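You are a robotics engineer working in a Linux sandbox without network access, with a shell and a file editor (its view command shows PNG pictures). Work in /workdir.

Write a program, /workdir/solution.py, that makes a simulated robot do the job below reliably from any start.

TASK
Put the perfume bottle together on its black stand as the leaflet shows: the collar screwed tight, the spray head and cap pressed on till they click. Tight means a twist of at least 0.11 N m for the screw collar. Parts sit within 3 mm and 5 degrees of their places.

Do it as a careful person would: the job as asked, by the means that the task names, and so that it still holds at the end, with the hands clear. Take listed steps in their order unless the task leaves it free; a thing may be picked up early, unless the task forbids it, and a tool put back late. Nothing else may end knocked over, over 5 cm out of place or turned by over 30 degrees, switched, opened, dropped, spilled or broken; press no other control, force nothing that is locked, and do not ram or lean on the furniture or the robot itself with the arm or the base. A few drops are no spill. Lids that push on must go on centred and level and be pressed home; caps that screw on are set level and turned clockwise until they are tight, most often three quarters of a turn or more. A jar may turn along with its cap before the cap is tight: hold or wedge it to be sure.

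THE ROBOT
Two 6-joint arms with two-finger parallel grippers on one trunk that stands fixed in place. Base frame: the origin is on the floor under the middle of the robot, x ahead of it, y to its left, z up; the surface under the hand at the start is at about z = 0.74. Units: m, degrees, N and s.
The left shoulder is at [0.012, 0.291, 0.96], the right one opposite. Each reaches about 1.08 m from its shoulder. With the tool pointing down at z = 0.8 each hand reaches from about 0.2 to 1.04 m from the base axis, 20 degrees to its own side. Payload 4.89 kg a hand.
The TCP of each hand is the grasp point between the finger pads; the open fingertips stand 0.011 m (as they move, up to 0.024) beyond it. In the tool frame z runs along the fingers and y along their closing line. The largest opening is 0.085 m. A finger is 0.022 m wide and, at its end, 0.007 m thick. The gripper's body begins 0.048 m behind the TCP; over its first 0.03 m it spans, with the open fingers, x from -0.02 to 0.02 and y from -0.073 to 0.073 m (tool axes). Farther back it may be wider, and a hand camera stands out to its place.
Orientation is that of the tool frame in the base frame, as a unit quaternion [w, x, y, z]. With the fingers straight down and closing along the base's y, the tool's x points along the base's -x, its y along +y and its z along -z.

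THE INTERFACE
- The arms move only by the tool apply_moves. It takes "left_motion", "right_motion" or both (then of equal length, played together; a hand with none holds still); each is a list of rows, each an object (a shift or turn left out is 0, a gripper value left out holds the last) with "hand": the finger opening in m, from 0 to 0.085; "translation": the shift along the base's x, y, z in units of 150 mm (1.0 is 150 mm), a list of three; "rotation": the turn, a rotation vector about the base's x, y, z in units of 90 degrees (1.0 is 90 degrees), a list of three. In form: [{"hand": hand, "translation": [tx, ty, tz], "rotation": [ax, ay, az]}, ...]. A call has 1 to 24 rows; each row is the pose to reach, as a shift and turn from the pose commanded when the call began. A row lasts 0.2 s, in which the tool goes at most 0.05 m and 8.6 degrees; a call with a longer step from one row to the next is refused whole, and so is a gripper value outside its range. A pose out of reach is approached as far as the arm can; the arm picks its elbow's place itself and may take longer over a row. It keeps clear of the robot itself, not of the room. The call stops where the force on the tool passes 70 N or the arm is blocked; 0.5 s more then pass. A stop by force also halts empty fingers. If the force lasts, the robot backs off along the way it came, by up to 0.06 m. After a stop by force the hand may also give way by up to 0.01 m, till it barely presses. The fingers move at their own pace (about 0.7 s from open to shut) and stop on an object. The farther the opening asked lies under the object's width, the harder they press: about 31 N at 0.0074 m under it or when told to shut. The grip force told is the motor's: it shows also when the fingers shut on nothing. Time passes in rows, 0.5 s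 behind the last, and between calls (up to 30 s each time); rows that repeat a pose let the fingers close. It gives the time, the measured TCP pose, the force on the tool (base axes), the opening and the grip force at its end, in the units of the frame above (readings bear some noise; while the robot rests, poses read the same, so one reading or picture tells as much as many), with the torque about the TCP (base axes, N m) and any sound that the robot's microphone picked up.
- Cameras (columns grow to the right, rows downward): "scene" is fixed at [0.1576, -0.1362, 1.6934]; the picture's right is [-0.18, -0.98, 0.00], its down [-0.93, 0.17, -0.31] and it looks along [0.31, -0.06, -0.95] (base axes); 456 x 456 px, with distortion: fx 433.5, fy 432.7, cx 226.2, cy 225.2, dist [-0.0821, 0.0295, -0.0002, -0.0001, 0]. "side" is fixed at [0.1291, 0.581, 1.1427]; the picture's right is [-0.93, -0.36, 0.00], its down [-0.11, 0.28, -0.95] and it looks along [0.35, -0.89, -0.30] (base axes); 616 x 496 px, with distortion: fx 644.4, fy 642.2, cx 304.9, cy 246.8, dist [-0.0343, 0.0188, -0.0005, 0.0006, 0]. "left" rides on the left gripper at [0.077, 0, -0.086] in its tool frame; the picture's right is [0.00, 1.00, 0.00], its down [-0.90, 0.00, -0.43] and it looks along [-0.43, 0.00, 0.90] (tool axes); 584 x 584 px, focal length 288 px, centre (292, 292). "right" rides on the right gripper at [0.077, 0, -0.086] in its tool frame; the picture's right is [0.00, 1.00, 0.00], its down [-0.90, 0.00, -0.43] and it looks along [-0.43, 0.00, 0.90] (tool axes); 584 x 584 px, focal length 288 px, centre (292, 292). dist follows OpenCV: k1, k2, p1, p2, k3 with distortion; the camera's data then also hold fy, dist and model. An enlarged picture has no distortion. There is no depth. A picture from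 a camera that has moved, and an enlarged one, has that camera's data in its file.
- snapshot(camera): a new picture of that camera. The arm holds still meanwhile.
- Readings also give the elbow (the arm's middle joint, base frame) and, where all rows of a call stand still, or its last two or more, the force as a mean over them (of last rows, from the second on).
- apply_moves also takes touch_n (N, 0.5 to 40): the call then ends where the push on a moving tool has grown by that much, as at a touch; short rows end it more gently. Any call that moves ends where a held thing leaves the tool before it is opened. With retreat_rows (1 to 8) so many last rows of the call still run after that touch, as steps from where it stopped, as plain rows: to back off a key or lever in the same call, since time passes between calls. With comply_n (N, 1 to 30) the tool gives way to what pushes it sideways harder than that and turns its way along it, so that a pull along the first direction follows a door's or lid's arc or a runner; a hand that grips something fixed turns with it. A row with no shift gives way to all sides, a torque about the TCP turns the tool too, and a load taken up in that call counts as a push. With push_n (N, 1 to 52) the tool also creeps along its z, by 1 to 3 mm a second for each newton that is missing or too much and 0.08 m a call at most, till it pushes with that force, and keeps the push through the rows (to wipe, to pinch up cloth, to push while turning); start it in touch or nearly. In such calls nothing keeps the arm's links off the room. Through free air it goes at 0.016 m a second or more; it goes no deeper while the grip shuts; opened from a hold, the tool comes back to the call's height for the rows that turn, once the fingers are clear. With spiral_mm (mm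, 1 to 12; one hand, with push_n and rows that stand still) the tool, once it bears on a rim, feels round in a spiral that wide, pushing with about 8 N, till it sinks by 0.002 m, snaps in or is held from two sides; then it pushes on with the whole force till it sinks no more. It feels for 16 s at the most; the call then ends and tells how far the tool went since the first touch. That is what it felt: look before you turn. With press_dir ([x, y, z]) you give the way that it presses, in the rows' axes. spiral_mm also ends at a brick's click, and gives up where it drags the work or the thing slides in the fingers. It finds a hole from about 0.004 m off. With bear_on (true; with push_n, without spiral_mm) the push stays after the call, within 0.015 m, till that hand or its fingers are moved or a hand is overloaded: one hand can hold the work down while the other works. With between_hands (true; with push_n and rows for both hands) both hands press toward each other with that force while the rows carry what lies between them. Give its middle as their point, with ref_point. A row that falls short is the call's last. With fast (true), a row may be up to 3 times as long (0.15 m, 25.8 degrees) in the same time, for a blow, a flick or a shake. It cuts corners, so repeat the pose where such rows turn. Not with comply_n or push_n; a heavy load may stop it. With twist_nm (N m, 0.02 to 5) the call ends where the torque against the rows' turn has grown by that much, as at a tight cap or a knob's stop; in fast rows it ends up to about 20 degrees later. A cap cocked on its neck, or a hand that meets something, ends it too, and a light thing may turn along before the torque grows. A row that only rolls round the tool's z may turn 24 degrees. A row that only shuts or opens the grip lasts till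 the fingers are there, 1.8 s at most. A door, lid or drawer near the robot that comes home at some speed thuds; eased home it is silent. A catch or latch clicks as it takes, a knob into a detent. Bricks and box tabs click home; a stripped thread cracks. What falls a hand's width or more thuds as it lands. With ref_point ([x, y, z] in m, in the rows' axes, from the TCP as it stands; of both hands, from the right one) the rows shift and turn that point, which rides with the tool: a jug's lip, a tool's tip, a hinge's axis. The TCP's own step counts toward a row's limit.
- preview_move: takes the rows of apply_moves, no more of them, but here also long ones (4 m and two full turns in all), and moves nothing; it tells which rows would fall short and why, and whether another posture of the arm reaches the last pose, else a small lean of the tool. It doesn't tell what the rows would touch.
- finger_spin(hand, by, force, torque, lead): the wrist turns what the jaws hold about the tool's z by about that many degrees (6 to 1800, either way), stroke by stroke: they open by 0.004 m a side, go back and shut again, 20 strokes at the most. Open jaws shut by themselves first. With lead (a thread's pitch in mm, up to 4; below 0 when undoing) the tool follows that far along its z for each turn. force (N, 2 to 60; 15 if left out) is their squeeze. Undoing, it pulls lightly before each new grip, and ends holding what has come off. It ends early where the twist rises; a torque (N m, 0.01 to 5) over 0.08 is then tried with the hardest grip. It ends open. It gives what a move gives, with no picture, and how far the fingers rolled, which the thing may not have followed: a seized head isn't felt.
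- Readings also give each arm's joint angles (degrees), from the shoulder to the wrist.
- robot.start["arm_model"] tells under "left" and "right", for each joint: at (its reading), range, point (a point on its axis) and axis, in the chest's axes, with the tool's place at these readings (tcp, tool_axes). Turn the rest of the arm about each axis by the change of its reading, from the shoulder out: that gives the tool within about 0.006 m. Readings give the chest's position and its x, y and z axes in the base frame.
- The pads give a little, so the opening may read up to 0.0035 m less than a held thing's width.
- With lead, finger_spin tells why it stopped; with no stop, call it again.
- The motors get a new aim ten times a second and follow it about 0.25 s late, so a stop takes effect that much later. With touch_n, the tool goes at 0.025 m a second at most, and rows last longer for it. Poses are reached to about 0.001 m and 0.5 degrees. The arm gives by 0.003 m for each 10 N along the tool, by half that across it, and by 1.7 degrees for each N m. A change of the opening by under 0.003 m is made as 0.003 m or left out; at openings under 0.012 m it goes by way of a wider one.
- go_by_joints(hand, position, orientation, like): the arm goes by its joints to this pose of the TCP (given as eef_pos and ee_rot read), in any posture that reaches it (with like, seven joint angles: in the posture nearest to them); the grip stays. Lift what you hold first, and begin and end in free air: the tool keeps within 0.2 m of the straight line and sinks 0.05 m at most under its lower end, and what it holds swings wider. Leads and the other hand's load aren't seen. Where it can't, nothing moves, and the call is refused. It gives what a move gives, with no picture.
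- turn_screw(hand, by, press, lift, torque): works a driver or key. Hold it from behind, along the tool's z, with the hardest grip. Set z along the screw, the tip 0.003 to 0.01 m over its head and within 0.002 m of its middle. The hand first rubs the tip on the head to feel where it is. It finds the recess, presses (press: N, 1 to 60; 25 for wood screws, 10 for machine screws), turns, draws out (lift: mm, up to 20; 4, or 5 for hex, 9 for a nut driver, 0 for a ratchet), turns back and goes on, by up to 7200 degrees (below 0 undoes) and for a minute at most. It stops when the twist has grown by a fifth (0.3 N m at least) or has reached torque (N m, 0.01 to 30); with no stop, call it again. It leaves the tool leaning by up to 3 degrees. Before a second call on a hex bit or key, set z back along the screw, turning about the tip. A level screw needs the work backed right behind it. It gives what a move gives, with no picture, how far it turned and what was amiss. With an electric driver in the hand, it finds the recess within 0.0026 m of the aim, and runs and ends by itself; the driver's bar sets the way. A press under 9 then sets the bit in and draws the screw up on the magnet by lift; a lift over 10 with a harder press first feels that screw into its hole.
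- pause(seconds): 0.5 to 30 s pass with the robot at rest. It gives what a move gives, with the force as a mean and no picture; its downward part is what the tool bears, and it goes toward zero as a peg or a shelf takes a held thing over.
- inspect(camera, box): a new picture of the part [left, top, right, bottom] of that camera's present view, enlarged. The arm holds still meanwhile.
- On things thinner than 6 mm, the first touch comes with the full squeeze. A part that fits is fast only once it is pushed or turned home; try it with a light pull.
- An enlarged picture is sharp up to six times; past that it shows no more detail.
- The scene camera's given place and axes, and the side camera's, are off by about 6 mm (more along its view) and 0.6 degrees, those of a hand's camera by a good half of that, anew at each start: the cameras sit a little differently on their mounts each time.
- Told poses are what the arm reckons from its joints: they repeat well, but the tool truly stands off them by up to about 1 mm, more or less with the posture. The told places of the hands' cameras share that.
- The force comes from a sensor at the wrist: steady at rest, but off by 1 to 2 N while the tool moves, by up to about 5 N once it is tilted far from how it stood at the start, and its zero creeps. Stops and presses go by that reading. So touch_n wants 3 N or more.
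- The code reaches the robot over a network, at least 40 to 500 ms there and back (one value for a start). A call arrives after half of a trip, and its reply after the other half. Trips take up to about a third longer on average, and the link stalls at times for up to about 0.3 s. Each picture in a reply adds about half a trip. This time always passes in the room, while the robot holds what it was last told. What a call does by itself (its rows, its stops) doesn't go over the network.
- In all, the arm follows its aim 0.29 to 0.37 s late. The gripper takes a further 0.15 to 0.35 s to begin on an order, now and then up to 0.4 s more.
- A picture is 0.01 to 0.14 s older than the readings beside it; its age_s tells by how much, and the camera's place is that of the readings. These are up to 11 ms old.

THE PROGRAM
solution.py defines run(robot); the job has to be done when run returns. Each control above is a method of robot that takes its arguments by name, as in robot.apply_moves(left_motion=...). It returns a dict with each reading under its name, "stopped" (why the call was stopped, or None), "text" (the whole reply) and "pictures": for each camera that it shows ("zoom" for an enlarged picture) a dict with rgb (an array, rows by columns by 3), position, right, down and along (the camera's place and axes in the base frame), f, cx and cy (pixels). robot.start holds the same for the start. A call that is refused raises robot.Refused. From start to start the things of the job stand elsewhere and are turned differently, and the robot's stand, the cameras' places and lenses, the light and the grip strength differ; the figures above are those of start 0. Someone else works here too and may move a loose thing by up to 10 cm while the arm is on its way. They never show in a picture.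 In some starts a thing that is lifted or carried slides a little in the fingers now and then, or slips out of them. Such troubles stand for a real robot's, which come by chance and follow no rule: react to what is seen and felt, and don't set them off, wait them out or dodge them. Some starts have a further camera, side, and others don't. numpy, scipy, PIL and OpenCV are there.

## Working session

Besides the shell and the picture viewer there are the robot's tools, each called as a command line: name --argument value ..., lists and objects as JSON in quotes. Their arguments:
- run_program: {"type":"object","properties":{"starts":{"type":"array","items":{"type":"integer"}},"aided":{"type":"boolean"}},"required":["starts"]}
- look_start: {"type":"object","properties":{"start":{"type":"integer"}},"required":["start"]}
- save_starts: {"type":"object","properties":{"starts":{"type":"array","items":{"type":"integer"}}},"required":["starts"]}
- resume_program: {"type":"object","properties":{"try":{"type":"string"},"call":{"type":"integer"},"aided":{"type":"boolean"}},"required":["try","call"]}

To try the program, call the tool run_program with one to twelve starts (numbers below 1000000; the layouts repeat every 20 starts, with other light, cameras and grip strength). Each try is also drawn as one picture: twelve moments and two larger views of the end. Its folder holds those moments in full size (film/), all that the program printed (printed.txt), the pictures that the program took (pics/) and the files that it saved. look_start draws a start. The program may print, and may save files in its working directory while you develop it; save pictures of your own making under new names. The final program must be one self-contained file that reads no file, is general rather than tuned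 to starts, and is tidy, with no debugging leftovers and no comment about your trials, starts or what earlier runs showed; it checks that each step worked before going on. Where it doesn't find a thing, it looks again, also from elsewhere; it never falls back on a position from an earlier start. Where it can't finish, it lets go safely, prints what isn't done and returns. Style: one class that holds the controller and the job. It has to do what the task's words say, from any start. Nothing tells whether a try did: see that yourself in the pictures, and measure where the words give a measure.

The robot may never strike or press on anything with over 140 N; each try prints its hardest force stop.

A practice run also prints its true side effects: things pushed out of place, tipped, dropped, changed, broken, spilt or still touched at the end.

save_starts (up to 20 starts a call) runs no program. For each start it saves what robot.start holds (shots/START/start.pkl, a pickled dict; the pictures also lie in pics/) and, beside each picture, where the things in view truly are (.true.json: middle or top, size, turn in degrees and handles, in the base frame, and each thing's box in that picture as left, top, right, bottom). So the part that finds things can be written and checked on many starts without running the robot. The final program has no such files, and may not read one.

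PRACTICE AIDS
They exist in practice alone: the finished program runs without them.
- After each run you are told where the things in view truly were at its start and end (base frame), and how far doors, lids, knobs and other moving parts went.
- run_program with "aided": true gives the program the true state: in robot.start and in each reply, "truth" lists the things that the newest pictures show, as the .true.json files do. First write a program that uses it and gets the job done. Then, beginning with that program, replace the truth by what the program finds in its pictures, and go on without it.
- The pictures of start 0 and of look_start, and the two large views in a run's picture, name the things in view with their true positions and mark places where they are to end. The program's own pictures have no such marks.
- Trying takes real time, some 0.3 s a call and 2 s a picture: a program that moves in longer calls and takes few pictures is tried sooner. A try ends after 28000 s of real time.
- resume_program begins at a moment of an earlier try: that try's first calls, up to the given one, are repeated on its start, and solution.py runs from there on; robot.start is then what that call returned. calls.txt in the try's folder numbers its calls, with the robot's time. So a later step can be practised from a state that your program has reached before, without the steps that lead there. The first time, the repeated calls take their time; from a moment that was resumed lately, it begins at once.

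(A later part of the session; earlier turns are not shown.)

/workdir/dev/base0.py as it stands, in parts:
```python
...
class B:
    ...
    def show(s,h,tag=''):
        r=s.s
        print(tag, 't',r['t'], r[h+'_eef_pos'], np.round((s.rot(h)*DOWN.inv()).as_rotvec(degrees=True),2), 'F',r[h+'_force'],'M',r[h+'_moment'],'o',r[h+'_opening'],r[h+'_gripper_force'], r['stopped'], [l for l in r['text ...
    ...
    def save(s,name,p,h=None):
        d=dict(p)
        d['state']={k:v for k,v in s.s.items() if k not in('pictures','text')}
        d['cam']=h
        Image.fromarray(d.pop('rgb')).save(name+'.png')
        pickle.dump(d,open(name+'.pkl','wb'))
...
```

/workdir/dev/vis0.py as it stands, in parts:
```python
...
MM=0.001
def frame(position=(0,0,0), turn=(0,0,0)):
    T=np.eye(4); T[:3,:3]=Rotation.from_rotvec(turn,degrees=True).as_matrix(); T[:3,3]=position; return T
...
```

```bash
cd /workdir/dev && cat > p1_vision.py <<'EOF'
"""Puts the refillable perfume bottle together on its stand.

Lengths are in mm and angles in degrees; they are converted at the robot's interface.
A pose is a 4 x 4 matrix. A part's frame has its origin in the middle of its foot, z up.
A hand's frame has its origin at the TCP and equals the base's axes when the fingers
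point down and close along y, so its camera is on the -x side.
"""
import functools
import itertools

import cv2
import numpy as np
from numpy.linalg import inv, norm
from scipy.optimize import least_squares
from scipy.spatial.transform import Rotation

# Each thing is made of sections (radius, height) swept round a circle, a square or the
# tray's oblong. A third figure marks a corner that does not show as a clean edge.
SECTIONS = {
    "tray": [("oblong", [(0, 0), (85, 0, 0), (85, 13), (81, 13.5), (81, 4, 0), (0, 4)])],
    "stand": [("square", [(0, 0), (33, 0, 0), (32.7, 18.6), (31.5, 20, 0), (18.45, 20),
                          (17.25, 18.3), (17.3, 8, 0), (0, 8)])],
    "flask": [("square", [(0, 0), (17, 1), (17, 71), (0, 72)]),
              ("round", [(5.5, 71.9), (8.15, 71.9), (8.15, 88.3, 0), (7.67, 89), (6.24, 89),
                         (5.5, 88.1)])],
    "sleeve": [("square", [(17.5, 1.3), (19.5, 0, 0), (21.45, 1.3), (21.45, 58.7),
                           (19.5, 60, 0), (17.5, 58.7)])],
    "plate": [("square", [(22, 4, 0), (22, 1), (24.6, 0), (24.6, 4.2), (24.6, 9.5),
                          (24.2, 10.8), (12, 11, 0), (12, 4, 0)]),
              ("round", [(9.5, 4), (8.6, 4.7), (8.6, 10), (9.57, 11), (20, 11, 0), (20, 4, 0)])],
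    "seal": [("round", [(3.3, 0), (4.5, 0), (5.2, 0.8), (5.2, 6), (8, 6), (8, 11), (4.15, 11),
                        (3.3, 9.85)])],
    "pump": [("round", [(0, 0), (1.4, 1), (1.4, 66), (3, 69), (3, 84), (7.75, 84), (7.75, 87),
                        (5, 87), (5, 94.4), (4.4, 95), (1.83, 95), (1.83, 101.3), (1.3, 102),
                        (0, 102)])],
    "collar": [("round", [(8.56, 0.8), (9.4, 0), (12.25, 0), (12.3, 18.2), (11.5, 19),
                          (5.35, 19), (5.35, 17.2), (8.56, 17.2, 0)])],
    "band": [("round", [(12.95, 0.9), (13.75, 0), (17.85, 0), (17.85, 6), (16.85, 7),
                        (13.75, 7), (12.95, 6.2)])],
    "head": [("round", [(0, 6), (2.1, 6, 0), (2.1, 0.9), (3, 0), (6.47, 0), (6.47, 12.2),
                        (5.67, 13), (0, 13)])],
    "cap": [("round", [(0, 35), (12.9, 35, 0), (12.9, 1.2), (14, 0), (16.9, 0), (16.9, 36.5),
                       (13.9, 39.5), (8.95, 39.75), (0, 39.75)])],
}

# Height of each part's foot over the table in the finished bottle, in the leaflet's order.
SEAT = {"stand": 0, "flask": 8, "sleeve": 20, "plate": 76, "seal": 91, "pump": 18,
        "collar": 88, "band": 87, "head": 114, "cap": 94}


def frame(position=(0, 0, 0), turn=(0, 0, 0)):
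    """The pose with this position and rotation vector."""
    pose = np.eye(4)
    pose[:3, :3] = cv2.Rodrigues(np.radians(np.asarray(turn, float)))[0]
    pose[:3, 3] = position
    return pose


def level(position, yaw=0):
    return frame(position, (0, 0, yaw))


def raised(pose, height):
    return frame((0, 0, height)) @ pose


def at_height(pose, z):
    return raised(pose, z - pose[2, 3])


def carry(pose, points):
    return np.asarray(points) @ pose[:3, :3].T + pose[:3, 3]


def turn_of(pose):
    return Rotation.from_matrix(pose[:3, :3]).as_rotvec(degrees=True)


def yaw_of(pose):
    return np.degrees(np.arctan2(-pose[0, 1], pose[1, 1]))


def tilt_of(pose):
    return np.degrees(np.arccos(np.clip(pose[2, 2], -1, 1)))


def wrap(angle, period=360):
    return (angle + period / 2) % period - period / 2


def is_round(name):
    return SECTIONS[name][0][0] == "round"


def size_of(name):
    """Half width and height."""
    return np.max([corner[:2] for _, section in SECTIONS[name] for corner in section], axis=0)


def finger_reach(opening):
    """How far the fingertips stand beyond the TCP."""
    return np.interp(opening, [0, 13, 25, 36, 50, 66, 85], [24, 24.4, 23.8, 23, 21, 17.5, 11])


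def sweep(kind, radius):
    """Points and tangents of one loop of edge, as complex numbers."""
    if kind == "round":
        ring = np.exp(2j * np.pi * np.linspace(0, 1, int(16 + 3 * radius), endpoint=False))
        return ring * radius, ring * 1j
    span = 0.8 if kind == "oblong" else 0.9
    side = radius * (1 + 1j * np.linspace(-span, span, min(24, int(6 + radius * 0.8))))
    quarters = np.repeat(1j ** np.arange(4), len(side))
    points = np.tile(side, 4) * quarters
    if kind == "oblong":
        points += points.real * 10 / radius
    return points, quarters * 1j


@functools.lru_cache(maxsize=None)
def distance_maps(name):
    """Signed distance from each section, in cells of 0.1 mm with a border of 15 mm."""
    maps = []
    for kind, section in SECTIONS[name]:
        corners = np.int32([(round(c[0] * 10), round(c[1] * 10) + 150) for c in section])
        solid = cv2.fillPoly(np.zeros(corners.max(0)[::-1] + 150, np.uint8), [corners], 1)
        outer, inner = (cv2.distanceTransform(m, cv2.DIST_L2, 5) for m in (1 - solid, solid))
        maps.append((kind, (outer - inner) / 10))
    return maps


def distance(name, pose, points):
    """Signed distance of points from a thing; true up to 15 mm."""
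    x, y, z = np.moveaxis(carry(inv(pose), points), -1, 0)
    nearest = np.inf
    for kind, cells in distance_maps(name):
        if kind == "round":
            radius = np.hypot(x, y)
        elif kind == "square":
            radius = np.maximum(abs(x), abs(y))
        else:
            radius = 70 + np.hypot(np.maximum(abs(x) - 80, 0), np.maximum(abs(y) - 70, 0))
        rows = np.clip(z * 10 + 150.5, 0, cells.shape[0] - 1).astype(int)
        columns = np.clip(radius * 10 + 0.5, 0, cells.shape[1] - 1).astype(int)
        nearest = np.minimum(nearest, cells[rows, columns])
    return nearest


def edges_of(name, eye):
    """Points and tangents of a thing's edges and of its flanks seen from eye, in its frame."""
    points, tangents = [], []
    for kind, section in SECTIONS[name]:
        for corner, following in zip(section, section[1:] + section[:1]):
            if len(corner) > 2 or corner[0] == 0:
                continue
            radius, z = corner
            loop, along = sweep(kind, radius)
            points.append(np.c_[loop.real, loop.imag, np.full(len(loop), z)])
            tangents.append(np.c_[along.real, along.imag, np.zeros(len(loop))])
            rise = abs(following[1] - z)
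            if len(following) > 2 or abs(following[0] - radius) > 0.2 or rise < 3.5:
                continue
            if kind == "round":
                half = np.arccos(min(1, radius / max(np.hypot(*eye[:2]), 1e-6)))
                feet = radius * np.exp(1j * (np.arctan2(eye[1], eye[0]) + np.array([half, -half])))
            else:
                feet = radius * (1 + 1j) * 1j ** np.arange(4)
            heights = np.linspace(z, following[1], int(4 + rise * 0.3))[1:-1]
            points.append([(foot.real, foot.imag, h) for foot in feet for h in heights])
            tangents.append([(0, 0, 1)] * len(points[-1]))
    return np.vstack(points), np.vstack(tangents)


def make_view(picture):
    """A picture without distortion, with its camera's told pose."""
    f, cx, cy = picture["f"], picture["cx"], picture["cy"]
    lens = np.array([[f, 0, cx], [0, picture.get("fy", f), cy], [0, 0, 1]], float)
    rgb = np.ascontiguousarray(picture["rgb"], np.uint8)
    if picture.get("dist") is not None:
        rgb = cv2.undistort(rgb, lens, np.array(picture["dist"], float))
    axes = Rotation.from_matrix(np.c_[picture["right"], picture["down"], picture["along"]])
    camera = frame(np.array(picture["position"]) * 1000, axes.as_rotvec(degrees=True))
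    return {"rgb": rgb, "smooth": cv2.GaussianBlur(np.float32(rgb), (0, 0), 0.8), "lens": lens,
            "told": camera, "camera": camera, "fields": {}}


def project(view, points):
    seen = carry(inv(view["camera"]), points) @ view["lens"].T
    return seen[..., :2] / np.maximum(seen[..., 2:], 1)


def pixel_size(view, point):
    return max(carry(inv(view["camera"]), point)[2], 1) / view["lens"][0, 0]


def plane_map(view, origin, axes):
    """Homography from a grid with this origin and these two steps to the picture."""
    to_camera = inv(view["camera"])
    return view["lens"] @ np.c_[to_camera[:3, :3] @ axes, carry(to_camera, origin)]


def in_picture(view, pose, points, tangents):
    """Pixels and edge normals of a thing's edge points."""
    pixels = project(view, carry(pose, points))
    along = project(view, carry(pose, points + tangents * 0.1)) - pixels
    along /= norm(along, axis=1, keepdims=True) + 1e-12
    return pixels, along[:, ::-1] * (1, -1)


def outline(view, model, pose):
    """The edge points and tangents of a model that the view can show.

    A model lists (name, pose in the model, counts); what does not count only hides.
    """
    eye = carry(inv(pose), view["camera"][:3, 3])
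    points, tangents = [], []
    for name, place, counts in model:
        if counts:
            own_points, own_tangents = edges_of(name, carry(inv(place), eye))
            points.append(carry(place, own_points))
            tangents.append(own_tangents @ place[:3, :3].T)
    points, tangents = np.vstack(points), np.vstack(tangents)
    rays = (eye - points) / norm(eye - points, axis=1, keepdims=True)
    steps = points[:, None] + rays[:, None] * np.geomspace(0.35, 170, 50)[:, None]
    hidden = np.zeros(steps.shape[:2], bool)
    for name, place, _ in model:
        hidden |= distance(name, place, steps) < -0.15
    if "hand" in view:
        steps = carry(inv(view["hand"]) @ pose, steps)
        beyond = abs(steps[..., 1]) - view["opening"] / 2
        hidden |= ((abs(steps[..., 0]) < 11.3) & (beyond > -0.25) & (beyond < 15)
                   & (steps[..., 2] > -finger_reach(view["opening"]) - 0.5))
        if view["load"] and view["load"][0] != model[0][0]:
            hidden |= distance(*view["load"], steps) < 1
    shown = ~hidden.any(1)
    return points[shown], tangents[shown]


def edge_field(view, shrink):
    """For twelve directions, how clearly each pixel lies on an edge across that direction."""
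    if shrink not in view["fields"]:
        image = cv2.resize(np.float32(view["rgb"]), None, fx=1 / shrink, fy=1 / shrink,
                           interpolation=cv2.INTER_AREA)
        gx, gy = cv2.Scharr(image, -1, 1, 0) / 32, cv2.Scharr(image, -1, 0, 1) / 32
        xx, yy, xy = (gx * gx).sum(2), (gy * gy).sum(2), (gx * gy).sum(2)
        total = xx + yy + cv2.GaussianBlur(xx + yy, (0, 0), 2) / 2 + 1 + image.mean(2) / 12
        angles = np.float32(np.arange(12) * np.pi / 6)
        view["fields"][shrink] = [((xx - yy) * np.cos(a) + 2 * xy * np.sin(a)) / total
                                  for a in angles]
    return view["fields"][shrink]


def search(view, model, guess, reach, step, axes=np.eye(3)[:, :2]):
    """The best (score, pose) among shifts of the guess in a plane."""
    points, tangents = outline(view, model, guess)
    if len(points) < 12:
        return 0, guess
    some = np.linspace(0, len(points) - 1, min(len(points), 120)).astype(int)
    _, normals = in_picture(view, guess, points[some], tangents[some])
    points = carry(guess, points[some])
    pixel = pixel_size(view, points.mean(0))
    step = max(step, 0.7 * pixel)
    shrink = max(1, int(step / pixel + 0.3))
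    field, count = edge_field(view, shrink), int(np.ceil(reach / step))
    to_small = np.array([[1, 0, (1 - shrink) / 2], [0, 1, (1 - shrink) / 2], [0, 0, shrink]])
    grid = to_small @ plane_map(view, points[0], axes * step)
    origins = carry(inv(view["camera"]), points - axes.sum(1) * count * step)
    directions = np.round(np.arctan2(normals[:, 1], normals[:, 0]) * 12 / np.pi).astype(int) % 12
    scores = 0
    for origin, direction in zip(origins @ (to_small @ view["lens"]).T, directions):
        grid[:, 2] = origin
        scores += cv2.warpPerspective(field[direction], grid, (2 * count + 1,) * 2,
                                      flags=cv2.INTER_LINEAR | cv2.WARP_INVERSE_MAP)
    _, best, _, cell = cv2.minMaxLoc(scores)
    return best / len(points), frame(axes @ (np.array(cell) - count) * step) @ guess


def nearest_edges(view, pixels, normals, window):
    """How far along each normal the picture has an edge, and how clear it is."""
    offsets = np.arange(-window - 2, window + 2.1, 0.5)
    profile = 0
    for aside in range(-2, 3):
        start = pixels + aside * normals[:, ::-1] * (1, -1)
        line = np.float32(start[:, None] + offsets[:, None] * normals[:, None])
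        profile += cv2.remap(view["smooth"], line, None, cv2.INTER_LINEAR,
                             borderMode=cv2.BORDER_REPLICATE) / 5
    slope = norm(profile[:, 2:] - profile[:, :-2], axis=2)
    slope /= np.sqrt(0.2 + profile.mean((1, 2))[:, None] / 150)
    before, here, after = slope[:, :-2], slope[:, 1:-1], slope[:, 2:]
    within = ((pixels > 2) & (pixels < np.array(view["rgb"].shape[1::-1]) - 3)).all(1)
    peak = (here > before) & (here >= after) & (here > 1.3) & within[:, None]
    places = offsets[2:-2] + peak * (before - after) / np.minimum(before - 2 * here + after, -1e-6) / 4
    clarity = peak * here / (here + 4)
    pick = np.arange(len(pixels)), (clarity * np.exp(-(places / window) ** 2)).argmax(1)
    return places[pick], clarity[pick]


def fit(view, model, pose, slack, pivot=None, start=0.8):
    """Fits a pose to the picture's edges and gives (score, pose).

    slack holds the likely shifts and turns in the pivot's axes; start is how far off it may be.
    """
    pivot = frame(pose[:3, 3]) if pivot is None else pivot
    local = inv(pivot) @ pose

    def moved(change):
        return pivot @ frame(change[:3], change[3:]) @ local

    change, stiffness = np.zeros(6), np.diag(1 / np.array(slack, float) ** 2)
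    for stage, share in enumerate((1, 1, 0.7, 0.5, 0.35, 0.25, 0, 0)):
        if stage in (0, 3):
            points, tangents = outline(view, model, moved(change))
            if len(points) < 12:
                return 0, pose
            pixel = pixel_size(view, carry(pose, points.mean(0)))
        window = max(1.5, 0.2 / pixel, share * start / pixel)
        pixels, normals = in_picture(view, moved(change), points, tangents)
        offsets, clarity = nearest_edges(view, pixels, normals, window)
        weights = clarity / (1 + (1.5 * offsets / window) ** 2) ** 2 / (window / 2) ** 2 / 4
        rates = np.array([((project(view, carry(moved(change + small), points)) - pixels)
                           * normals).sum(1) * 100 for small in np.eye(6) / 100])
        change += np.linalg.solve(rates * weights @ rates.T + stiffness,
                                  rates * weights @ offsets - stiffness @ change)
    return np.mean(clarity * np.exp(-(offsets / window) ** 4)), moved(change)


def alone(name):
    """The model of one thing."""
    return [(name, np.eye(4), True)]


def stacked(name, built, counting=()):
    """The model of the bottle as built so far, in the frame of its part name."""
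    return alone(name) + [(other, frame((0, 0, SEAT[other] - SEAT[name])), other in counting)
                          for other in built if other != name]

EOF
cat > off.py <<'EOF'
import sys,os,pickle,json,glob,time
sys.path.insert(0,'/workdir/dev')
from p1_vision import *
from PIL import Image
NAMES={'perfume stand':'stand','glass flask':'flask','lacquer sleeve':'sleeve','square shoulder plate':'plate','neck seal':'seal','pump with its dip tube':'pump','neck band':'band','screw collar':'collar','spray head':'head','round perfume cap':'cap','bottle tray':'tray_l','trim tray':'tray_r','perfume leaflet':'leaflet'}
def truth(i):
    T={}
    for f in glob.glob(f'/workdir/shots/{i}/pics/*.true.json'):
        for x in json.load(open(f))['things']:
            if x['name'] in NAMES: T[NAMES[x['name']]]=level(np.r_[x['centre'][:2],x['foot_top_z'][0]]*1000,x['yaw'])
    return T
def load(f):
    d=pickle.load(open(f+'.pkl','rb')) if os.path.exists(f+'.pkl') else json.load(open(f+'.json')); d['rgb']=np.array(Image.open(f+'.png').convert('RGB')); v=make_view(d); v['raw']=d; return v
def draw(v,model,T,im=None):
    P,D=outline(v,model,T); im=v['rgb'].copy() if im is None else im
    if len(P)==0: return im
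    uv,n=in_picture(v,T,P,D); W=max(1.5,.2/pixel_size(v,carry(T,P.mean(0)))); o,w=nearest_edges(v,uv,n,W)
    for p,a,b in zip(np.clip(uv,-99,999),o,w): cv2.circle(im,tuple(np.round(p*8).astype(int).tolist()),7,(0,255,0) if b>0 and abs(a)<W*.8 else (0,80,255),-1,cv2.LINE_AA,3)
    return im
def sheet(ims,cols,size,out='/tmp/a.png'):
    ims=[cv2.resize(i,(size,size),interpolation=cv2.INTER_AREA) for i in ims]
    while len(ims)%cols: ims.append(ims[0]*0)
    Image.fromarray(np.vstack([np.hstack(ims[i:i+cols]) for i in range(0,len(ims),cols)])).save(out)
EOF
cat > t1.py <<'EOF'
from off import *
ims=[]
for i in range(20):
    s=pickle.load(open(f'../shots/{i}/start.pkl','rb')); T=truth(i); v=make_view(s['pictures']['scene'])
    H=plane_map(v,[1000,550,750],np.array([[0,-1],[-1,0],[0,0]])*2.5)
    top=cv2.warpPerspective(v['rgb'],H,(440,320),flags=cv2.INTER_LINEAR|cv2.WARP_INVERSE_MAP)
    L=np.log(np.float32(top)+2)
    def at(p): return L[int((1000-p[0])/2.5),int((550-p[1])/2.5)]
    def f(c): return np.round([c[1],c[0]-c[2],c[0]+c[2]-2*c[1]],2)
    S=T['stand'][:3,3]
    print(i,'tray',f(at(carry(T['tray_l'],[10,-10,0]))),f(at(carry(T['tray_r'],[10,-5,0]))),'wood',f(at(S+[-70,0,0])),'stand',f(at(carry(T['stand'],[27,27,0]))),'leaf',f(at(carry(T['leaflet'],[0,-60,0]))))
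    ims.append(top)
Image.fromarray(np.vstack([np.hstack(ims[i:i+4]) for i in range(0,12,4)])).save('/tmp/a.png')
EOF
python3 t1.py
```

```text
0 tray [ 5.08 -0.03 -0.04] [ 5.18  0.01 -0.04] wood [ 5.06  0.48 -0.12] stand [ 5.19  0.5  -0.11] leaf [ 5.32  0.2  -0.02]
1 tray [ 4.98 -0.04 -0.06] [ 5.05  0.   -0.04] wood [ 5.02  0.49 -0.15] stand [ 4.64  0.45 -0.08] leaf [ 5.19  0.19 -0.02]
2 tray [ 4.95 -0.09 -0.01] [ 5.09 -0.06 -0.01] wood [ 5.17  0.35 -0.02] stand [ 4.94  0.3  -0.01] leaf [5.14 0.16 0.01]
3 tray [ 4.75 -0.2  -0.08] [ 5.08 -0.16 -0.08] wood [ 5.12  0.28 -0.12] stand [ 4.63  0.29 -0.07] leaf [ 5.2   0.04 -0.06]
4 tray [ 4.87 -0.08 -0.05] [ 4.93 -0.04 -0.05] wood [ 4.91  0.47 -0.11] stand [ 4.98  0.44 -0.11] leaf [ 5.12  0.17 -0.02]
5 tray [ 4.91 -0.06 -0.05] [ 5.06 -0.03 -0.05] wood [ 5.03  0.48 -0.12] stand [4.6  0.17 0.  ] leaf [ 5.09  0.19 -0.03]
6 tray [ 5.03 -0.08 -0.04] [ 5.18 -0.06 -0.04] wood [ 5.2   0.41 -0.09] stand [4.22 0.33 0.02] leaf [ 5.27  0.18 -0.02]
7 tray [ 4.93 -0.13 -0.04] [ 4.96 -0.11 -0.03] wood [ 5.04  0.37 -0.09] stand [4.17 0.18 0.02] leaf [ 5.18  0.12 -0.01]
8 tray [ 4.93  0.01 -0.04] [ 5.02  0.03 -0.03] wood [ 5.09  0.49 -0.07] stand [ 5.09  0.37 -0.05] leaf [ 5.21  0.24 -0.02]
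9 tray [ 4.77  0.04 -0.03] [ 4.8   0.04 -0.03] wood [ 4.91  0.54 -0.1 ] stand [3.5  0.76 0.03] leaf [ 5.01  0.31 -0.01]
10 tray [ 4.93 -0.01 -0.05] [ 5.02  0.01 -0.05] wood [ 5.12  0.44 -0.09] stand [3.87 0.29 0.02] leaf [ 5.21  0.24 -0.04]
11 tray [ 4.86 -0.14 -0.06] [ 4.96 -0.15 -0.08] wood [ 5.06  0.35 -0.14] stand [ 4.57  0.04 -0.  ] leaf [ 5.18  0.12 -0.04]
12 tray [ 5.05 -0.08 -0.08] [ 5.06 -0.07 -0.07] wood [ 5.2   0.38 -0.13] stand [ 4.94  0.4  -0.14] leaf [ 5.37  0.17 -0.07]
13 tray [ 4.81 -0.06 -0.01] [ 4.88 -0.02 -0.01] wood [ 4.91  0.43 -0.07] stand [4.6  0.17 0.04] leaf [4.95 0.13 0.01]
14 tray [ 4.84 -0.11 -0.05] [ 4.93 -0.1  -0.06] wood [ 4.99  0.39 -0.1 ] stand [4.32 0.04 0.01] leaf [ 5.11  0.14 -0.04]
15 tray [ 4.98 -0.09 -0.05] [ 5.14 -0.07 -0.05] wood [ 5.19  0.38 -0.09] stand [ 5.02  0.37 -0.07] leaf [ 5.19  0.18 -0.03]
16 tray [ 4.97 -0.1  -0.03] [ 5.01 -0.05 -0.03] wood [ 4.95  0.41 -0.09] stand [ 4.64  0.36 -0.06] leaf [ 5.17  0.15 -0.02]
17 tray [ 4.68 -0.1   0.01] [ 4.87 -0.08 -0.01] wood [ 4.91  0.36 -0.06] stand [ 4.89  0.31 -0.03] leaf [5.01 0.13 0.01]
18 tray [ 4.7  -0.05 -0.07] [ 4.78 -0.03 -0.05] wood [ 4.97  0.41 -0.08] stand [4.09 0.13 0.13] leaf [ 5.04  0.17 -0.02]
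19 tray [ 4.79  0.02 -0.02] [ 4.94  0.01 -0.03] wood [ 4.91  0.58 -0.11] stand [3.66 0.21 0.16] leaf [ 5.2   0.25 -0.  ]
```

```bash
cd /workdir; ls; ls dev runs; cat dev/p1_vision.py
```

```text
dev
pics
runs
shots
solution.py
start0
dev:
base0.py
cal0_left.pkl
cal0_right.pkl
e1.py
e2.py
e3.py
e4.py
geo.py
geo2.py
mont.py
off.py
p1_vision.py
t1.py
vis0.py

runs:
002_start0
003_start1
004_start0
005_start0
006_start0
007_start0
"""Puts the refillable perfume bottle together on its stand.

Lengths are in mm and angles in degrees; they are converted at the robot's interface.
A pose is a 4 x 4 matrix. A part's frame has its origin in the middle of its foot, z up.
A hand's frame has its origin at the TCP and equals the base's axes when the fingers
point down and close along y, so its camera is on the -x side.
"""
import functools
import itertools

import cv2
import numpy as np
from numpy.linalg import inv, norm
from scipy.optimize import least_squares
from scipy.spatial.transform import Rotation

# Each thing is made of sections (radius, height) swept round a circle, a square or the
# tray's oblong. A third figure marks a corner that does not show as a clean edge.
SECTIONS = {
    "tray": [("oblong", [(0, 0), (85, 0, 0), (85, 13), (81, 13.5), (81, 4, 0), (0, 4)])],
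    "stand": [("square", [(0, 0), (33, 0, 0), (32.7, 18.6), (31.5, 20, 0), (18.45, 20),
                          (17.25, 18.3), (17.3, 8, 0), (0, 8)])],
    "flask": [("square", [(0, 0), (17, 1), (17, 71), (0, 72)]),
              ("round", [(5.5, 71.9), (8.15, 71.9), (8.15, 88.3, 0), (7.67, 89), (6.24, 89),
                         (5.5, 88.1)])],
    "sleeve": [("square", [(17.5, 1.3), (19.5, 0, 0), (21.45, 1.3), (21.45, 58.7),
                           (19.5, 60, 0), (17.5, 58.7)])],
    "plate": [("square", [(22, 4, 0), (22, 1), (24.6, 0), (24.6, 4.2), (24.6, 9.5),
                          (24.2, 10.8), (12, 11, 0), (12, 4, 0)]),
              ("round", [(9.5, 4), (8.6, 4.7), (8.6, 10), (9.57, 11), (20, 11, 0), (20, 4, 0)])],
    "seal": [("round", [(3.3, 0), (4.5, 0), (5.2, 0.8), (5.2, 6), (8, 6), (8, 11), (4.15, 11),
                        (3.3, 9.85)])],
    "pump": [("round", [(0, 0), (1.4, 1), (1.4, 66), (3, 69), (3, 84), (7.75, 84), (7.75, 87),
                        (5, 87), (5, 94.4), (4.4, 95), (1.83, 95), (1.83, 101.3), (1.3, 102),
                        (0, 102)])],
    "collar": [("round", [(8.56, 0.8), (9.4, 0), (12.25, 0), (12.3, 18.2), (11.5, 19),
                          (5.35, 19), (5.35, 17.2), (8.56, 17.2, 0)])],
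    "band": [("round", [(12.95, 0.9), (13.75, 0), (17.85, 0), (17.85, 6), (16.85, 7),
                        (13.75, 7), (12.95, 6.2)])],
    "head": [("round", [(0, 6), (2.1, 6, 0), (2.1, 0.9), (3, 0), (6.47, 0), (6.47, 12.2),
                        (5.67, 13), (0, 13)])],
    "cap": [("round", [(0, 35), (12.9, 35, 0), (12.9, 1.2), (14, 0), (16.9, 0), (16.9, 36.5),
                       (13.9, 39.5), (8.95, 39.75), (0, 39.75)])],
}

# Height of each part's foot over the table in the finished bottle, in the leaflet's order.
SEAT = {"stand": 0, "flask": 8, "sleeve": 20, "plate": 76, "seal": 91, "pump": 18,
        "collar": 88, "band": 87, "head": 114, "cap": 94}


def frame(position=(0, 0, 0), turn=(0, 0, 0)):
    """The pose with this position and rotation vector."""
    pose = np.eye(4)
    pose[:3, :3] = cv2.Rodrigues(np.radians(np.asarray(turn, float)))[0]
    pose[:3, 3] = position
    return pose


def level(position, yaw=0):
    return frame(position, (0, 0, yaw))


def raised(pose, height):
    return frame((0, 0, height)) @ pose


def at_height(pose, z):
    return raised(pose, z - pose[2, 3])


def carry(pose, points):
    return np.asarray(points) @ pose[:3, :3].T + pose[:3, 3]


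def turn_of(pose):
    return Rotation.from_matrix(pose[:3, :3]).as_rotvec(degrees=True)


def yaw_of(pose):
    return np.degrees(np.arctan2(-pose[0, 1], pose[1, 1]))


def tilt_of(pose):
    return np.degrees(np.arccos(np.clip(pose[2, 2], -1, 1)))


def wrap(angle, period=360):
    return (angle + period / 2) % period - period / 2


def is_round(name):
    return SECTIONS[name][0][0] == "round"


def size_of(name):
    """Half width and height."""
    return np.max([corner[:2] for _, section in SECTIONS[name] for corner in section], axis=0)


def finger_reach(opening):
    """How far the fingertips stand beyond the TCP."""
    return np.interp(opening, [0, 13, 25, 36, 50, 66, 85], [24, 24.4, 23.8, 23, 21, 17.5, 11])


def sweep(kind, radius):
    """Points and tangents of one loop of edge, as complex numbers."""
    if kind == "round":
        ring = np.exp(2j * np.pi * np.linspace(0, 1, int(16 + 3 * radius), endpoint=False))
        return ring * radius, ring * 1j
    span = 0.8 if kind == "oblong" else 0.9
    side = radius * (1 + 1j * np.linspace(-span, span, min(24, int(6 + radius * 0.8))))
    quarters = np.repeat(1j ** np.arange(4), len(side))
    points = np.tile(side, 4) * quarters
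    if kind == "oblong":
        points += points.real * 10 / radius
    return points, quarters * 1j


@functools.lru_cache(maxsize=None)
def distance_maps(name):
    """Signed distance from each section, in cells of 0.1 mm with a border of 15 mm."""
    maps = []
    for kind, section in SECTIONS[name]:
        corners = np.int32([(round(c[0] * 10), round(c[1] * 10) + 150) for c in section])
        solid = cv2.fillPoly(np.zeros(corners.max(0)[::-1] + 150, np.uint8), [corners], 1)
        outer, inner = (cv2.distanceTransform(m, cv2.DIST_L2, 5) for m in (1 - solid, solid))
        maps.append((kind, (outer - inner) / 10))
    return maps


def distance(name, pose, points):
    """Signed distance of points from a thing; true up to 15 mm."""
    x, y, z = np.moveaxis(carry(inv(pose), points), -1, 0)
    nearest = np.inf
    for kind, cells in distance_maps(name):
        if kind == "round":
            radius = np.hypot(x, y)
        elif kind == "square":
            radius = np.maximum(abs(x), abs(y))
        else:
            radius = 70 + np.hypot(np.maximum(abs(x) - 80, 0), np.maximum(abs(y) - 70, 0))
        rows = np.clip(z * 10 + 150.5, 0, cells.shape[0] - 1).astype(int)
        columns = np.clip(radius * 10 + 0.5, 0, cells.shape[1] - 1).astype(int)
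        nearest = np.minimum(nearest, cells[rows, columns])
    return nearest


def edges_of(name, eye):
    """Points and tangents of a thing's edges and of its flanks seen from eye, in its frame."""
    points, tangents = [], []
    for kind, section in SECTIONS[name]:
        for corner, following in zip(section, section[1:] + section[:1]):
            if len(corner) > 2 or corner[0] == 0:
                continue
            radius, z = corner
            loop, along = sweep(kind, radius)
            points.append(np.c_[loop.real, loop.imag, np.full(len(loop), z)])
            tangents.append(np.c_[along.real, along.imag, np.zeros(len(loop))])
            rise = abs(following[1] - z)
            if len(following) > 2 or abs(following[0] - radius) > 0.2 or rise < 3.5:
                continue
            if kind == "round":
                half = np.arccos(min(1, radius / max(np.hypot(*eye[:2]), 1e-6)))
                feet = radius * np.exp(1j * (np.arctan2(eye[1], eye[0]) + np.array([half, -half])))
            else:
                feet = radius * (1 + 1j) * 1j ** np.arange(4)
            heights = np.linspace(z, following[1], int(4 + rise * 0.3))[1:-1]
            points.append([(foot.real, foot.imag, h) for foot in feet for h in heights])
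            tangents.append([(0, 0, 1)] * len(points[-1]))
    return np.vstack(points), np.vstack(tangents)


def make_view(picture):
    """A picture without distortion, with its camera's told pose."""
    f, cx, cy = picture["f"], picture["cx"], picture["cy"]
    lens = np.array([[f, 0, cx], [0, picture.get("fy", f), cy], [0, 0, 1]], float)
    rgb = np.ascontiguousarray(picture["rgb"], np.uint8)
    if picture.get("dist") is not None:
        rgb = cv2.undistort(rgb, lens, np.array(picture["dist"], float))
    axes = Rotation.from_matrix(np.c_[picture["right"], picture["down"], picture["along"]])
    camera = frame(np.array(picture["position"]) * 1000, axes.as_rotvec(degrees=True))
    return {"rgb": rgb, "smooth": cv2.GaussianBlur(np.float32(rgb), (0, 0), 0.8), "lens": lens,
            "told": camera, "camera": camera, "fields": {}}


def project(view, points):
    seen = carry(inv(view["camera"]), points) @ view["lens"].T
    return seen[..., :2] / np.maximum(seen[..., 2:], 1)


def pixel_size(view, point):
    return max(carry(inv(view["camera"]), point)[2], 1) / view["lens"][0, 0]


def plane_map(view, origin, axes):
    """Homography from a grid with this origin and these two steps to the picture."""
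    to_camera = inv(view["camera"])
    return view["lens"] @ np.c_[to_camera[:3, :3] @ axes, carry(to_camera, origin)]


def in_picture(view, pose, points, tangents):
    """Pixels and edge normals of a thing's edge points."""
    pixels = project(view, carry(pose, points))
    along = project(view, carry(pose, points + tangents * 0.1)) - pixels
    along /= norm(along, axis=1, keepdims=True) + 1e-12
    return pixels, along[:, ::-1] * (1, -1)


def outline(view, model, pose):
    """The edge points and tangents of a model that the view can show.

    A model lists (name, pose in the model, counts); what does not count only hides.
    """
    eye = carry(inv(pose), view["camera"][:3, 3])
    points, tangents = [], []
    for name, place, counts in model:
        if counts:
            own_points, own_tangents = edges_of(name, carry(inv(place), eye))
            points.append(carry(place, own_points))
            tangents.append(own_tangents @ place[:3, :3].T)
    points, tangents = np.vstack(points), np.vstack(tangents)
    rays = (eye - points) / norm(eye - points, axis=1, keepdims=True)
    steps = points[:, None] + rays[:, None] * np.geomspace(0.35, 170, 50)[:, None]
    hidden = np.zeros(steps.shape[:2], bool)
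    for name, place, _ in model:
        hidden |= distance(name, place, steps) < -0.15
    if "hand" in view:
        steps = carry(inv(view["hand"]) @ pose, steps)
        beyond = abs(steps[..., 1]) - view["opening"] / 2
        hidden |= ((abs(steps[..., 0]) < 11.3) & (beyond > -0.25) & (beyond < 15)
                   & (steps[..., 2] > -finger_reach(view["opening"]) - 0.5))
        if view["load"] and view["load"][0] != model[0][0]:
            hidden |= distance(*view["load"], steps) < 1
    shown = ~hidden.any(1)
    return points[shown], tangents[shown]


def edge_field(view, shrink):
    """For twelve directions, how clearly each pixel lies on an edge across that direction."""
    if shrink not in view["fields"]:
        image = cv2.resize(np.float32(view["rgb"]), None, fx=1 / shrink, fy=1 / shrink,
                           interpolation=cv2.INTER_AREA)
        gx, gy = cv2.Scharr(image, -1, 1, 0) / 32, cv2.Scharr(image, -1, 0, 1) / 32
        xx, yy, xy = (gx * gx).sum(2), (gy * gy).sum(2), (gx * gy).sum(2)
        total = xx + yy + cv2.GaussianBlur(xx + yy, (0, 0), 2) / 2 + 1 + image.mean(2) / 12
        angles = np.float32(np.arange(12) * np.pi / 6)
        view["fields"][shrink] = [((xx - yy) * np.cos(a) + 2 * xy * np.sin(a)) / total
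                                  for a in angles]
    return view["fields"][shrink]


def search(view, model, guess, reach, step, axes=np.eye(3)[:, :2]):
    """The best (score, pose) among shifts of the guess in a plane."""
    points, tangents = outline(view, model, guess)
    if len(points) < 12:
        return 0, guess
    some = np.linspace(0, len(points) - 1, min(len(points), 120)).astype(int)
    _, normals = in_picture(view, guess, points[some], tangents[some])
    points = carry(guess, points[some])
    pixel = pixel_size(view, points.mean(0))
    step = max(step, 0.7 * pixel)
    shrink = max(1, int(step / pixel + 0.3))
    field, count = edge_field(view, shrink), int(np.ceil(reach / step))
    to_small = np.array([[1, 0, (1 - shrink) / 2], [0, 1, (1 - shrink) / 2], [0, 0, shrink]])
    grid = to_small @ plane_map(view, points[0], axes * step)
    origins = carry(inv(view["camera"]), points - axes.sum(1) * count * step)
    directions = np.round(np.arctan2(normals[:, 1], normals[:, 0]) * 12 / np.pi).astype(int) % 12
    scores = 0
    for origin, direction in zip(origins @ (to_small @ view["lens"]).T, directions):
        grid[:, 2] = origin
        scores += cv2.warpPerspective(field[direction], grid, (2 * count + 1,) * 2,
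                                      flags=cv2.INTER_LINEAR | cv2.WARP_INVERSE_MAP)
    _, best, _, cell = cv2.minMaxLoc(scores)
    return best / len(points), frame(axes @ (np.array(cell) - count) * step) @ guess


def nearest_edges(view, pixels, normals, window):
    """How far along each normal the picture has an edge, and how clear it is."""
    offsets = np.arange(-window - 2, window + 2.1, 0.5)
    profile = 0
    for aside in range(-2, 3):
        start = pixels + aside * normals[:, ::-1] * (1, -1)
        line = np.float32(start[:, None] + offsets[:, None] * normals[:, None])
        profile += cv2.remap(view["smooth"], line, None, cv2.INTER_LINEAR,
                             borderMode=cv2.BORDER_REPLICATE) / 5
    slope = norm(profile[:, 2:] - profile[:, :-2], axis=2)
    slope /= np.sqrt(0.2 + profile.mean((1, 2))[:, None] / 150)
    before, here, after = slope[:, :-2], slope[:, 1:-1], slope[:, 2:]
    within = ((pixels > 2) & (pixels < np.array(view["rgb"].shape[1::-1]) - 3)).all(1)
    peak = (here > before) & (here >= after) & (here > 1.3) & within[:, None]
    places = offsets[2:-2] + peak * (before - after) / np.minimum(before - 2 * here + after, -1e-6) / 4
    clarity = peak * here / (here + 4)
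    pick = np.arange(len(pixels)), (clarity * np.exp(-(places / window) ** 2)).argmax(1)
    return places[pick], clarity[pick]


def fit(view, model, pose, slack, pivot=None, start=0.8):
    """Fits a pose to the picture's edges and gives (score, pose).

    slack holds the likely shifts and turns in the pivot's axes; start is how far off it may be.
    """
    pivot = frame(pose[:3, 3]) if pivot is None else pivot
    local = inv(pivot) @ pose

    def moved(change):
        return pivot @ frame(change[:3], change[3:]) @ local

    change, stiffness = np.zeros(6), np.diag(1 / np.array(slack, float) ** 2)
    for stage, share in enumerate((1, 1, 0.7, 0.5, 0.35, 0.25, 0, 0)):
        if stage in (0, 3):
            points, tangents = outline(view, model, moved(change))
            if len(points) < 12:
                return 0, pose
            pixel = pixel_size(view, carry(pose, points.mean(0)))
        window = max(1.5, 0.2 / pixel, share * start / pixel)
        pixels, normals = in_picture(view, moved(change), points, tangents)
        offsets, clarity = nearest_edges(view, pixels, normals, window)
        weights = clarity / (1 + (1.5 * offsets / window) ** 2) ** 2 / (window / 2) ** 2 / 4
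        rates = np.array([((project(view, carry(moved(change + small), points)) - pixels)
                           * normals).sum(1) * 100 for small in np.eye(6) / 100])
        change += np.linalg.solve(rates * weights @ rates.T + stiffness,
                                  rates * weights @ offsets - stiffness @ change)
    return np.mean(clarity * np.exp(-(offsets / window) ** 4)), moved(change)


def alone(name):
    """The model of one thing."""
    return [(name, np.eye(4), True)]


def stacked(name, built, counting=()):
    """The model of the bottle as built so far, in the frame of its part name."""
    return alone(name) + [(other, frame((0, 0, SEAT[other] - SEAT[name])), other in counting)
                          for other in built if other != name]
```

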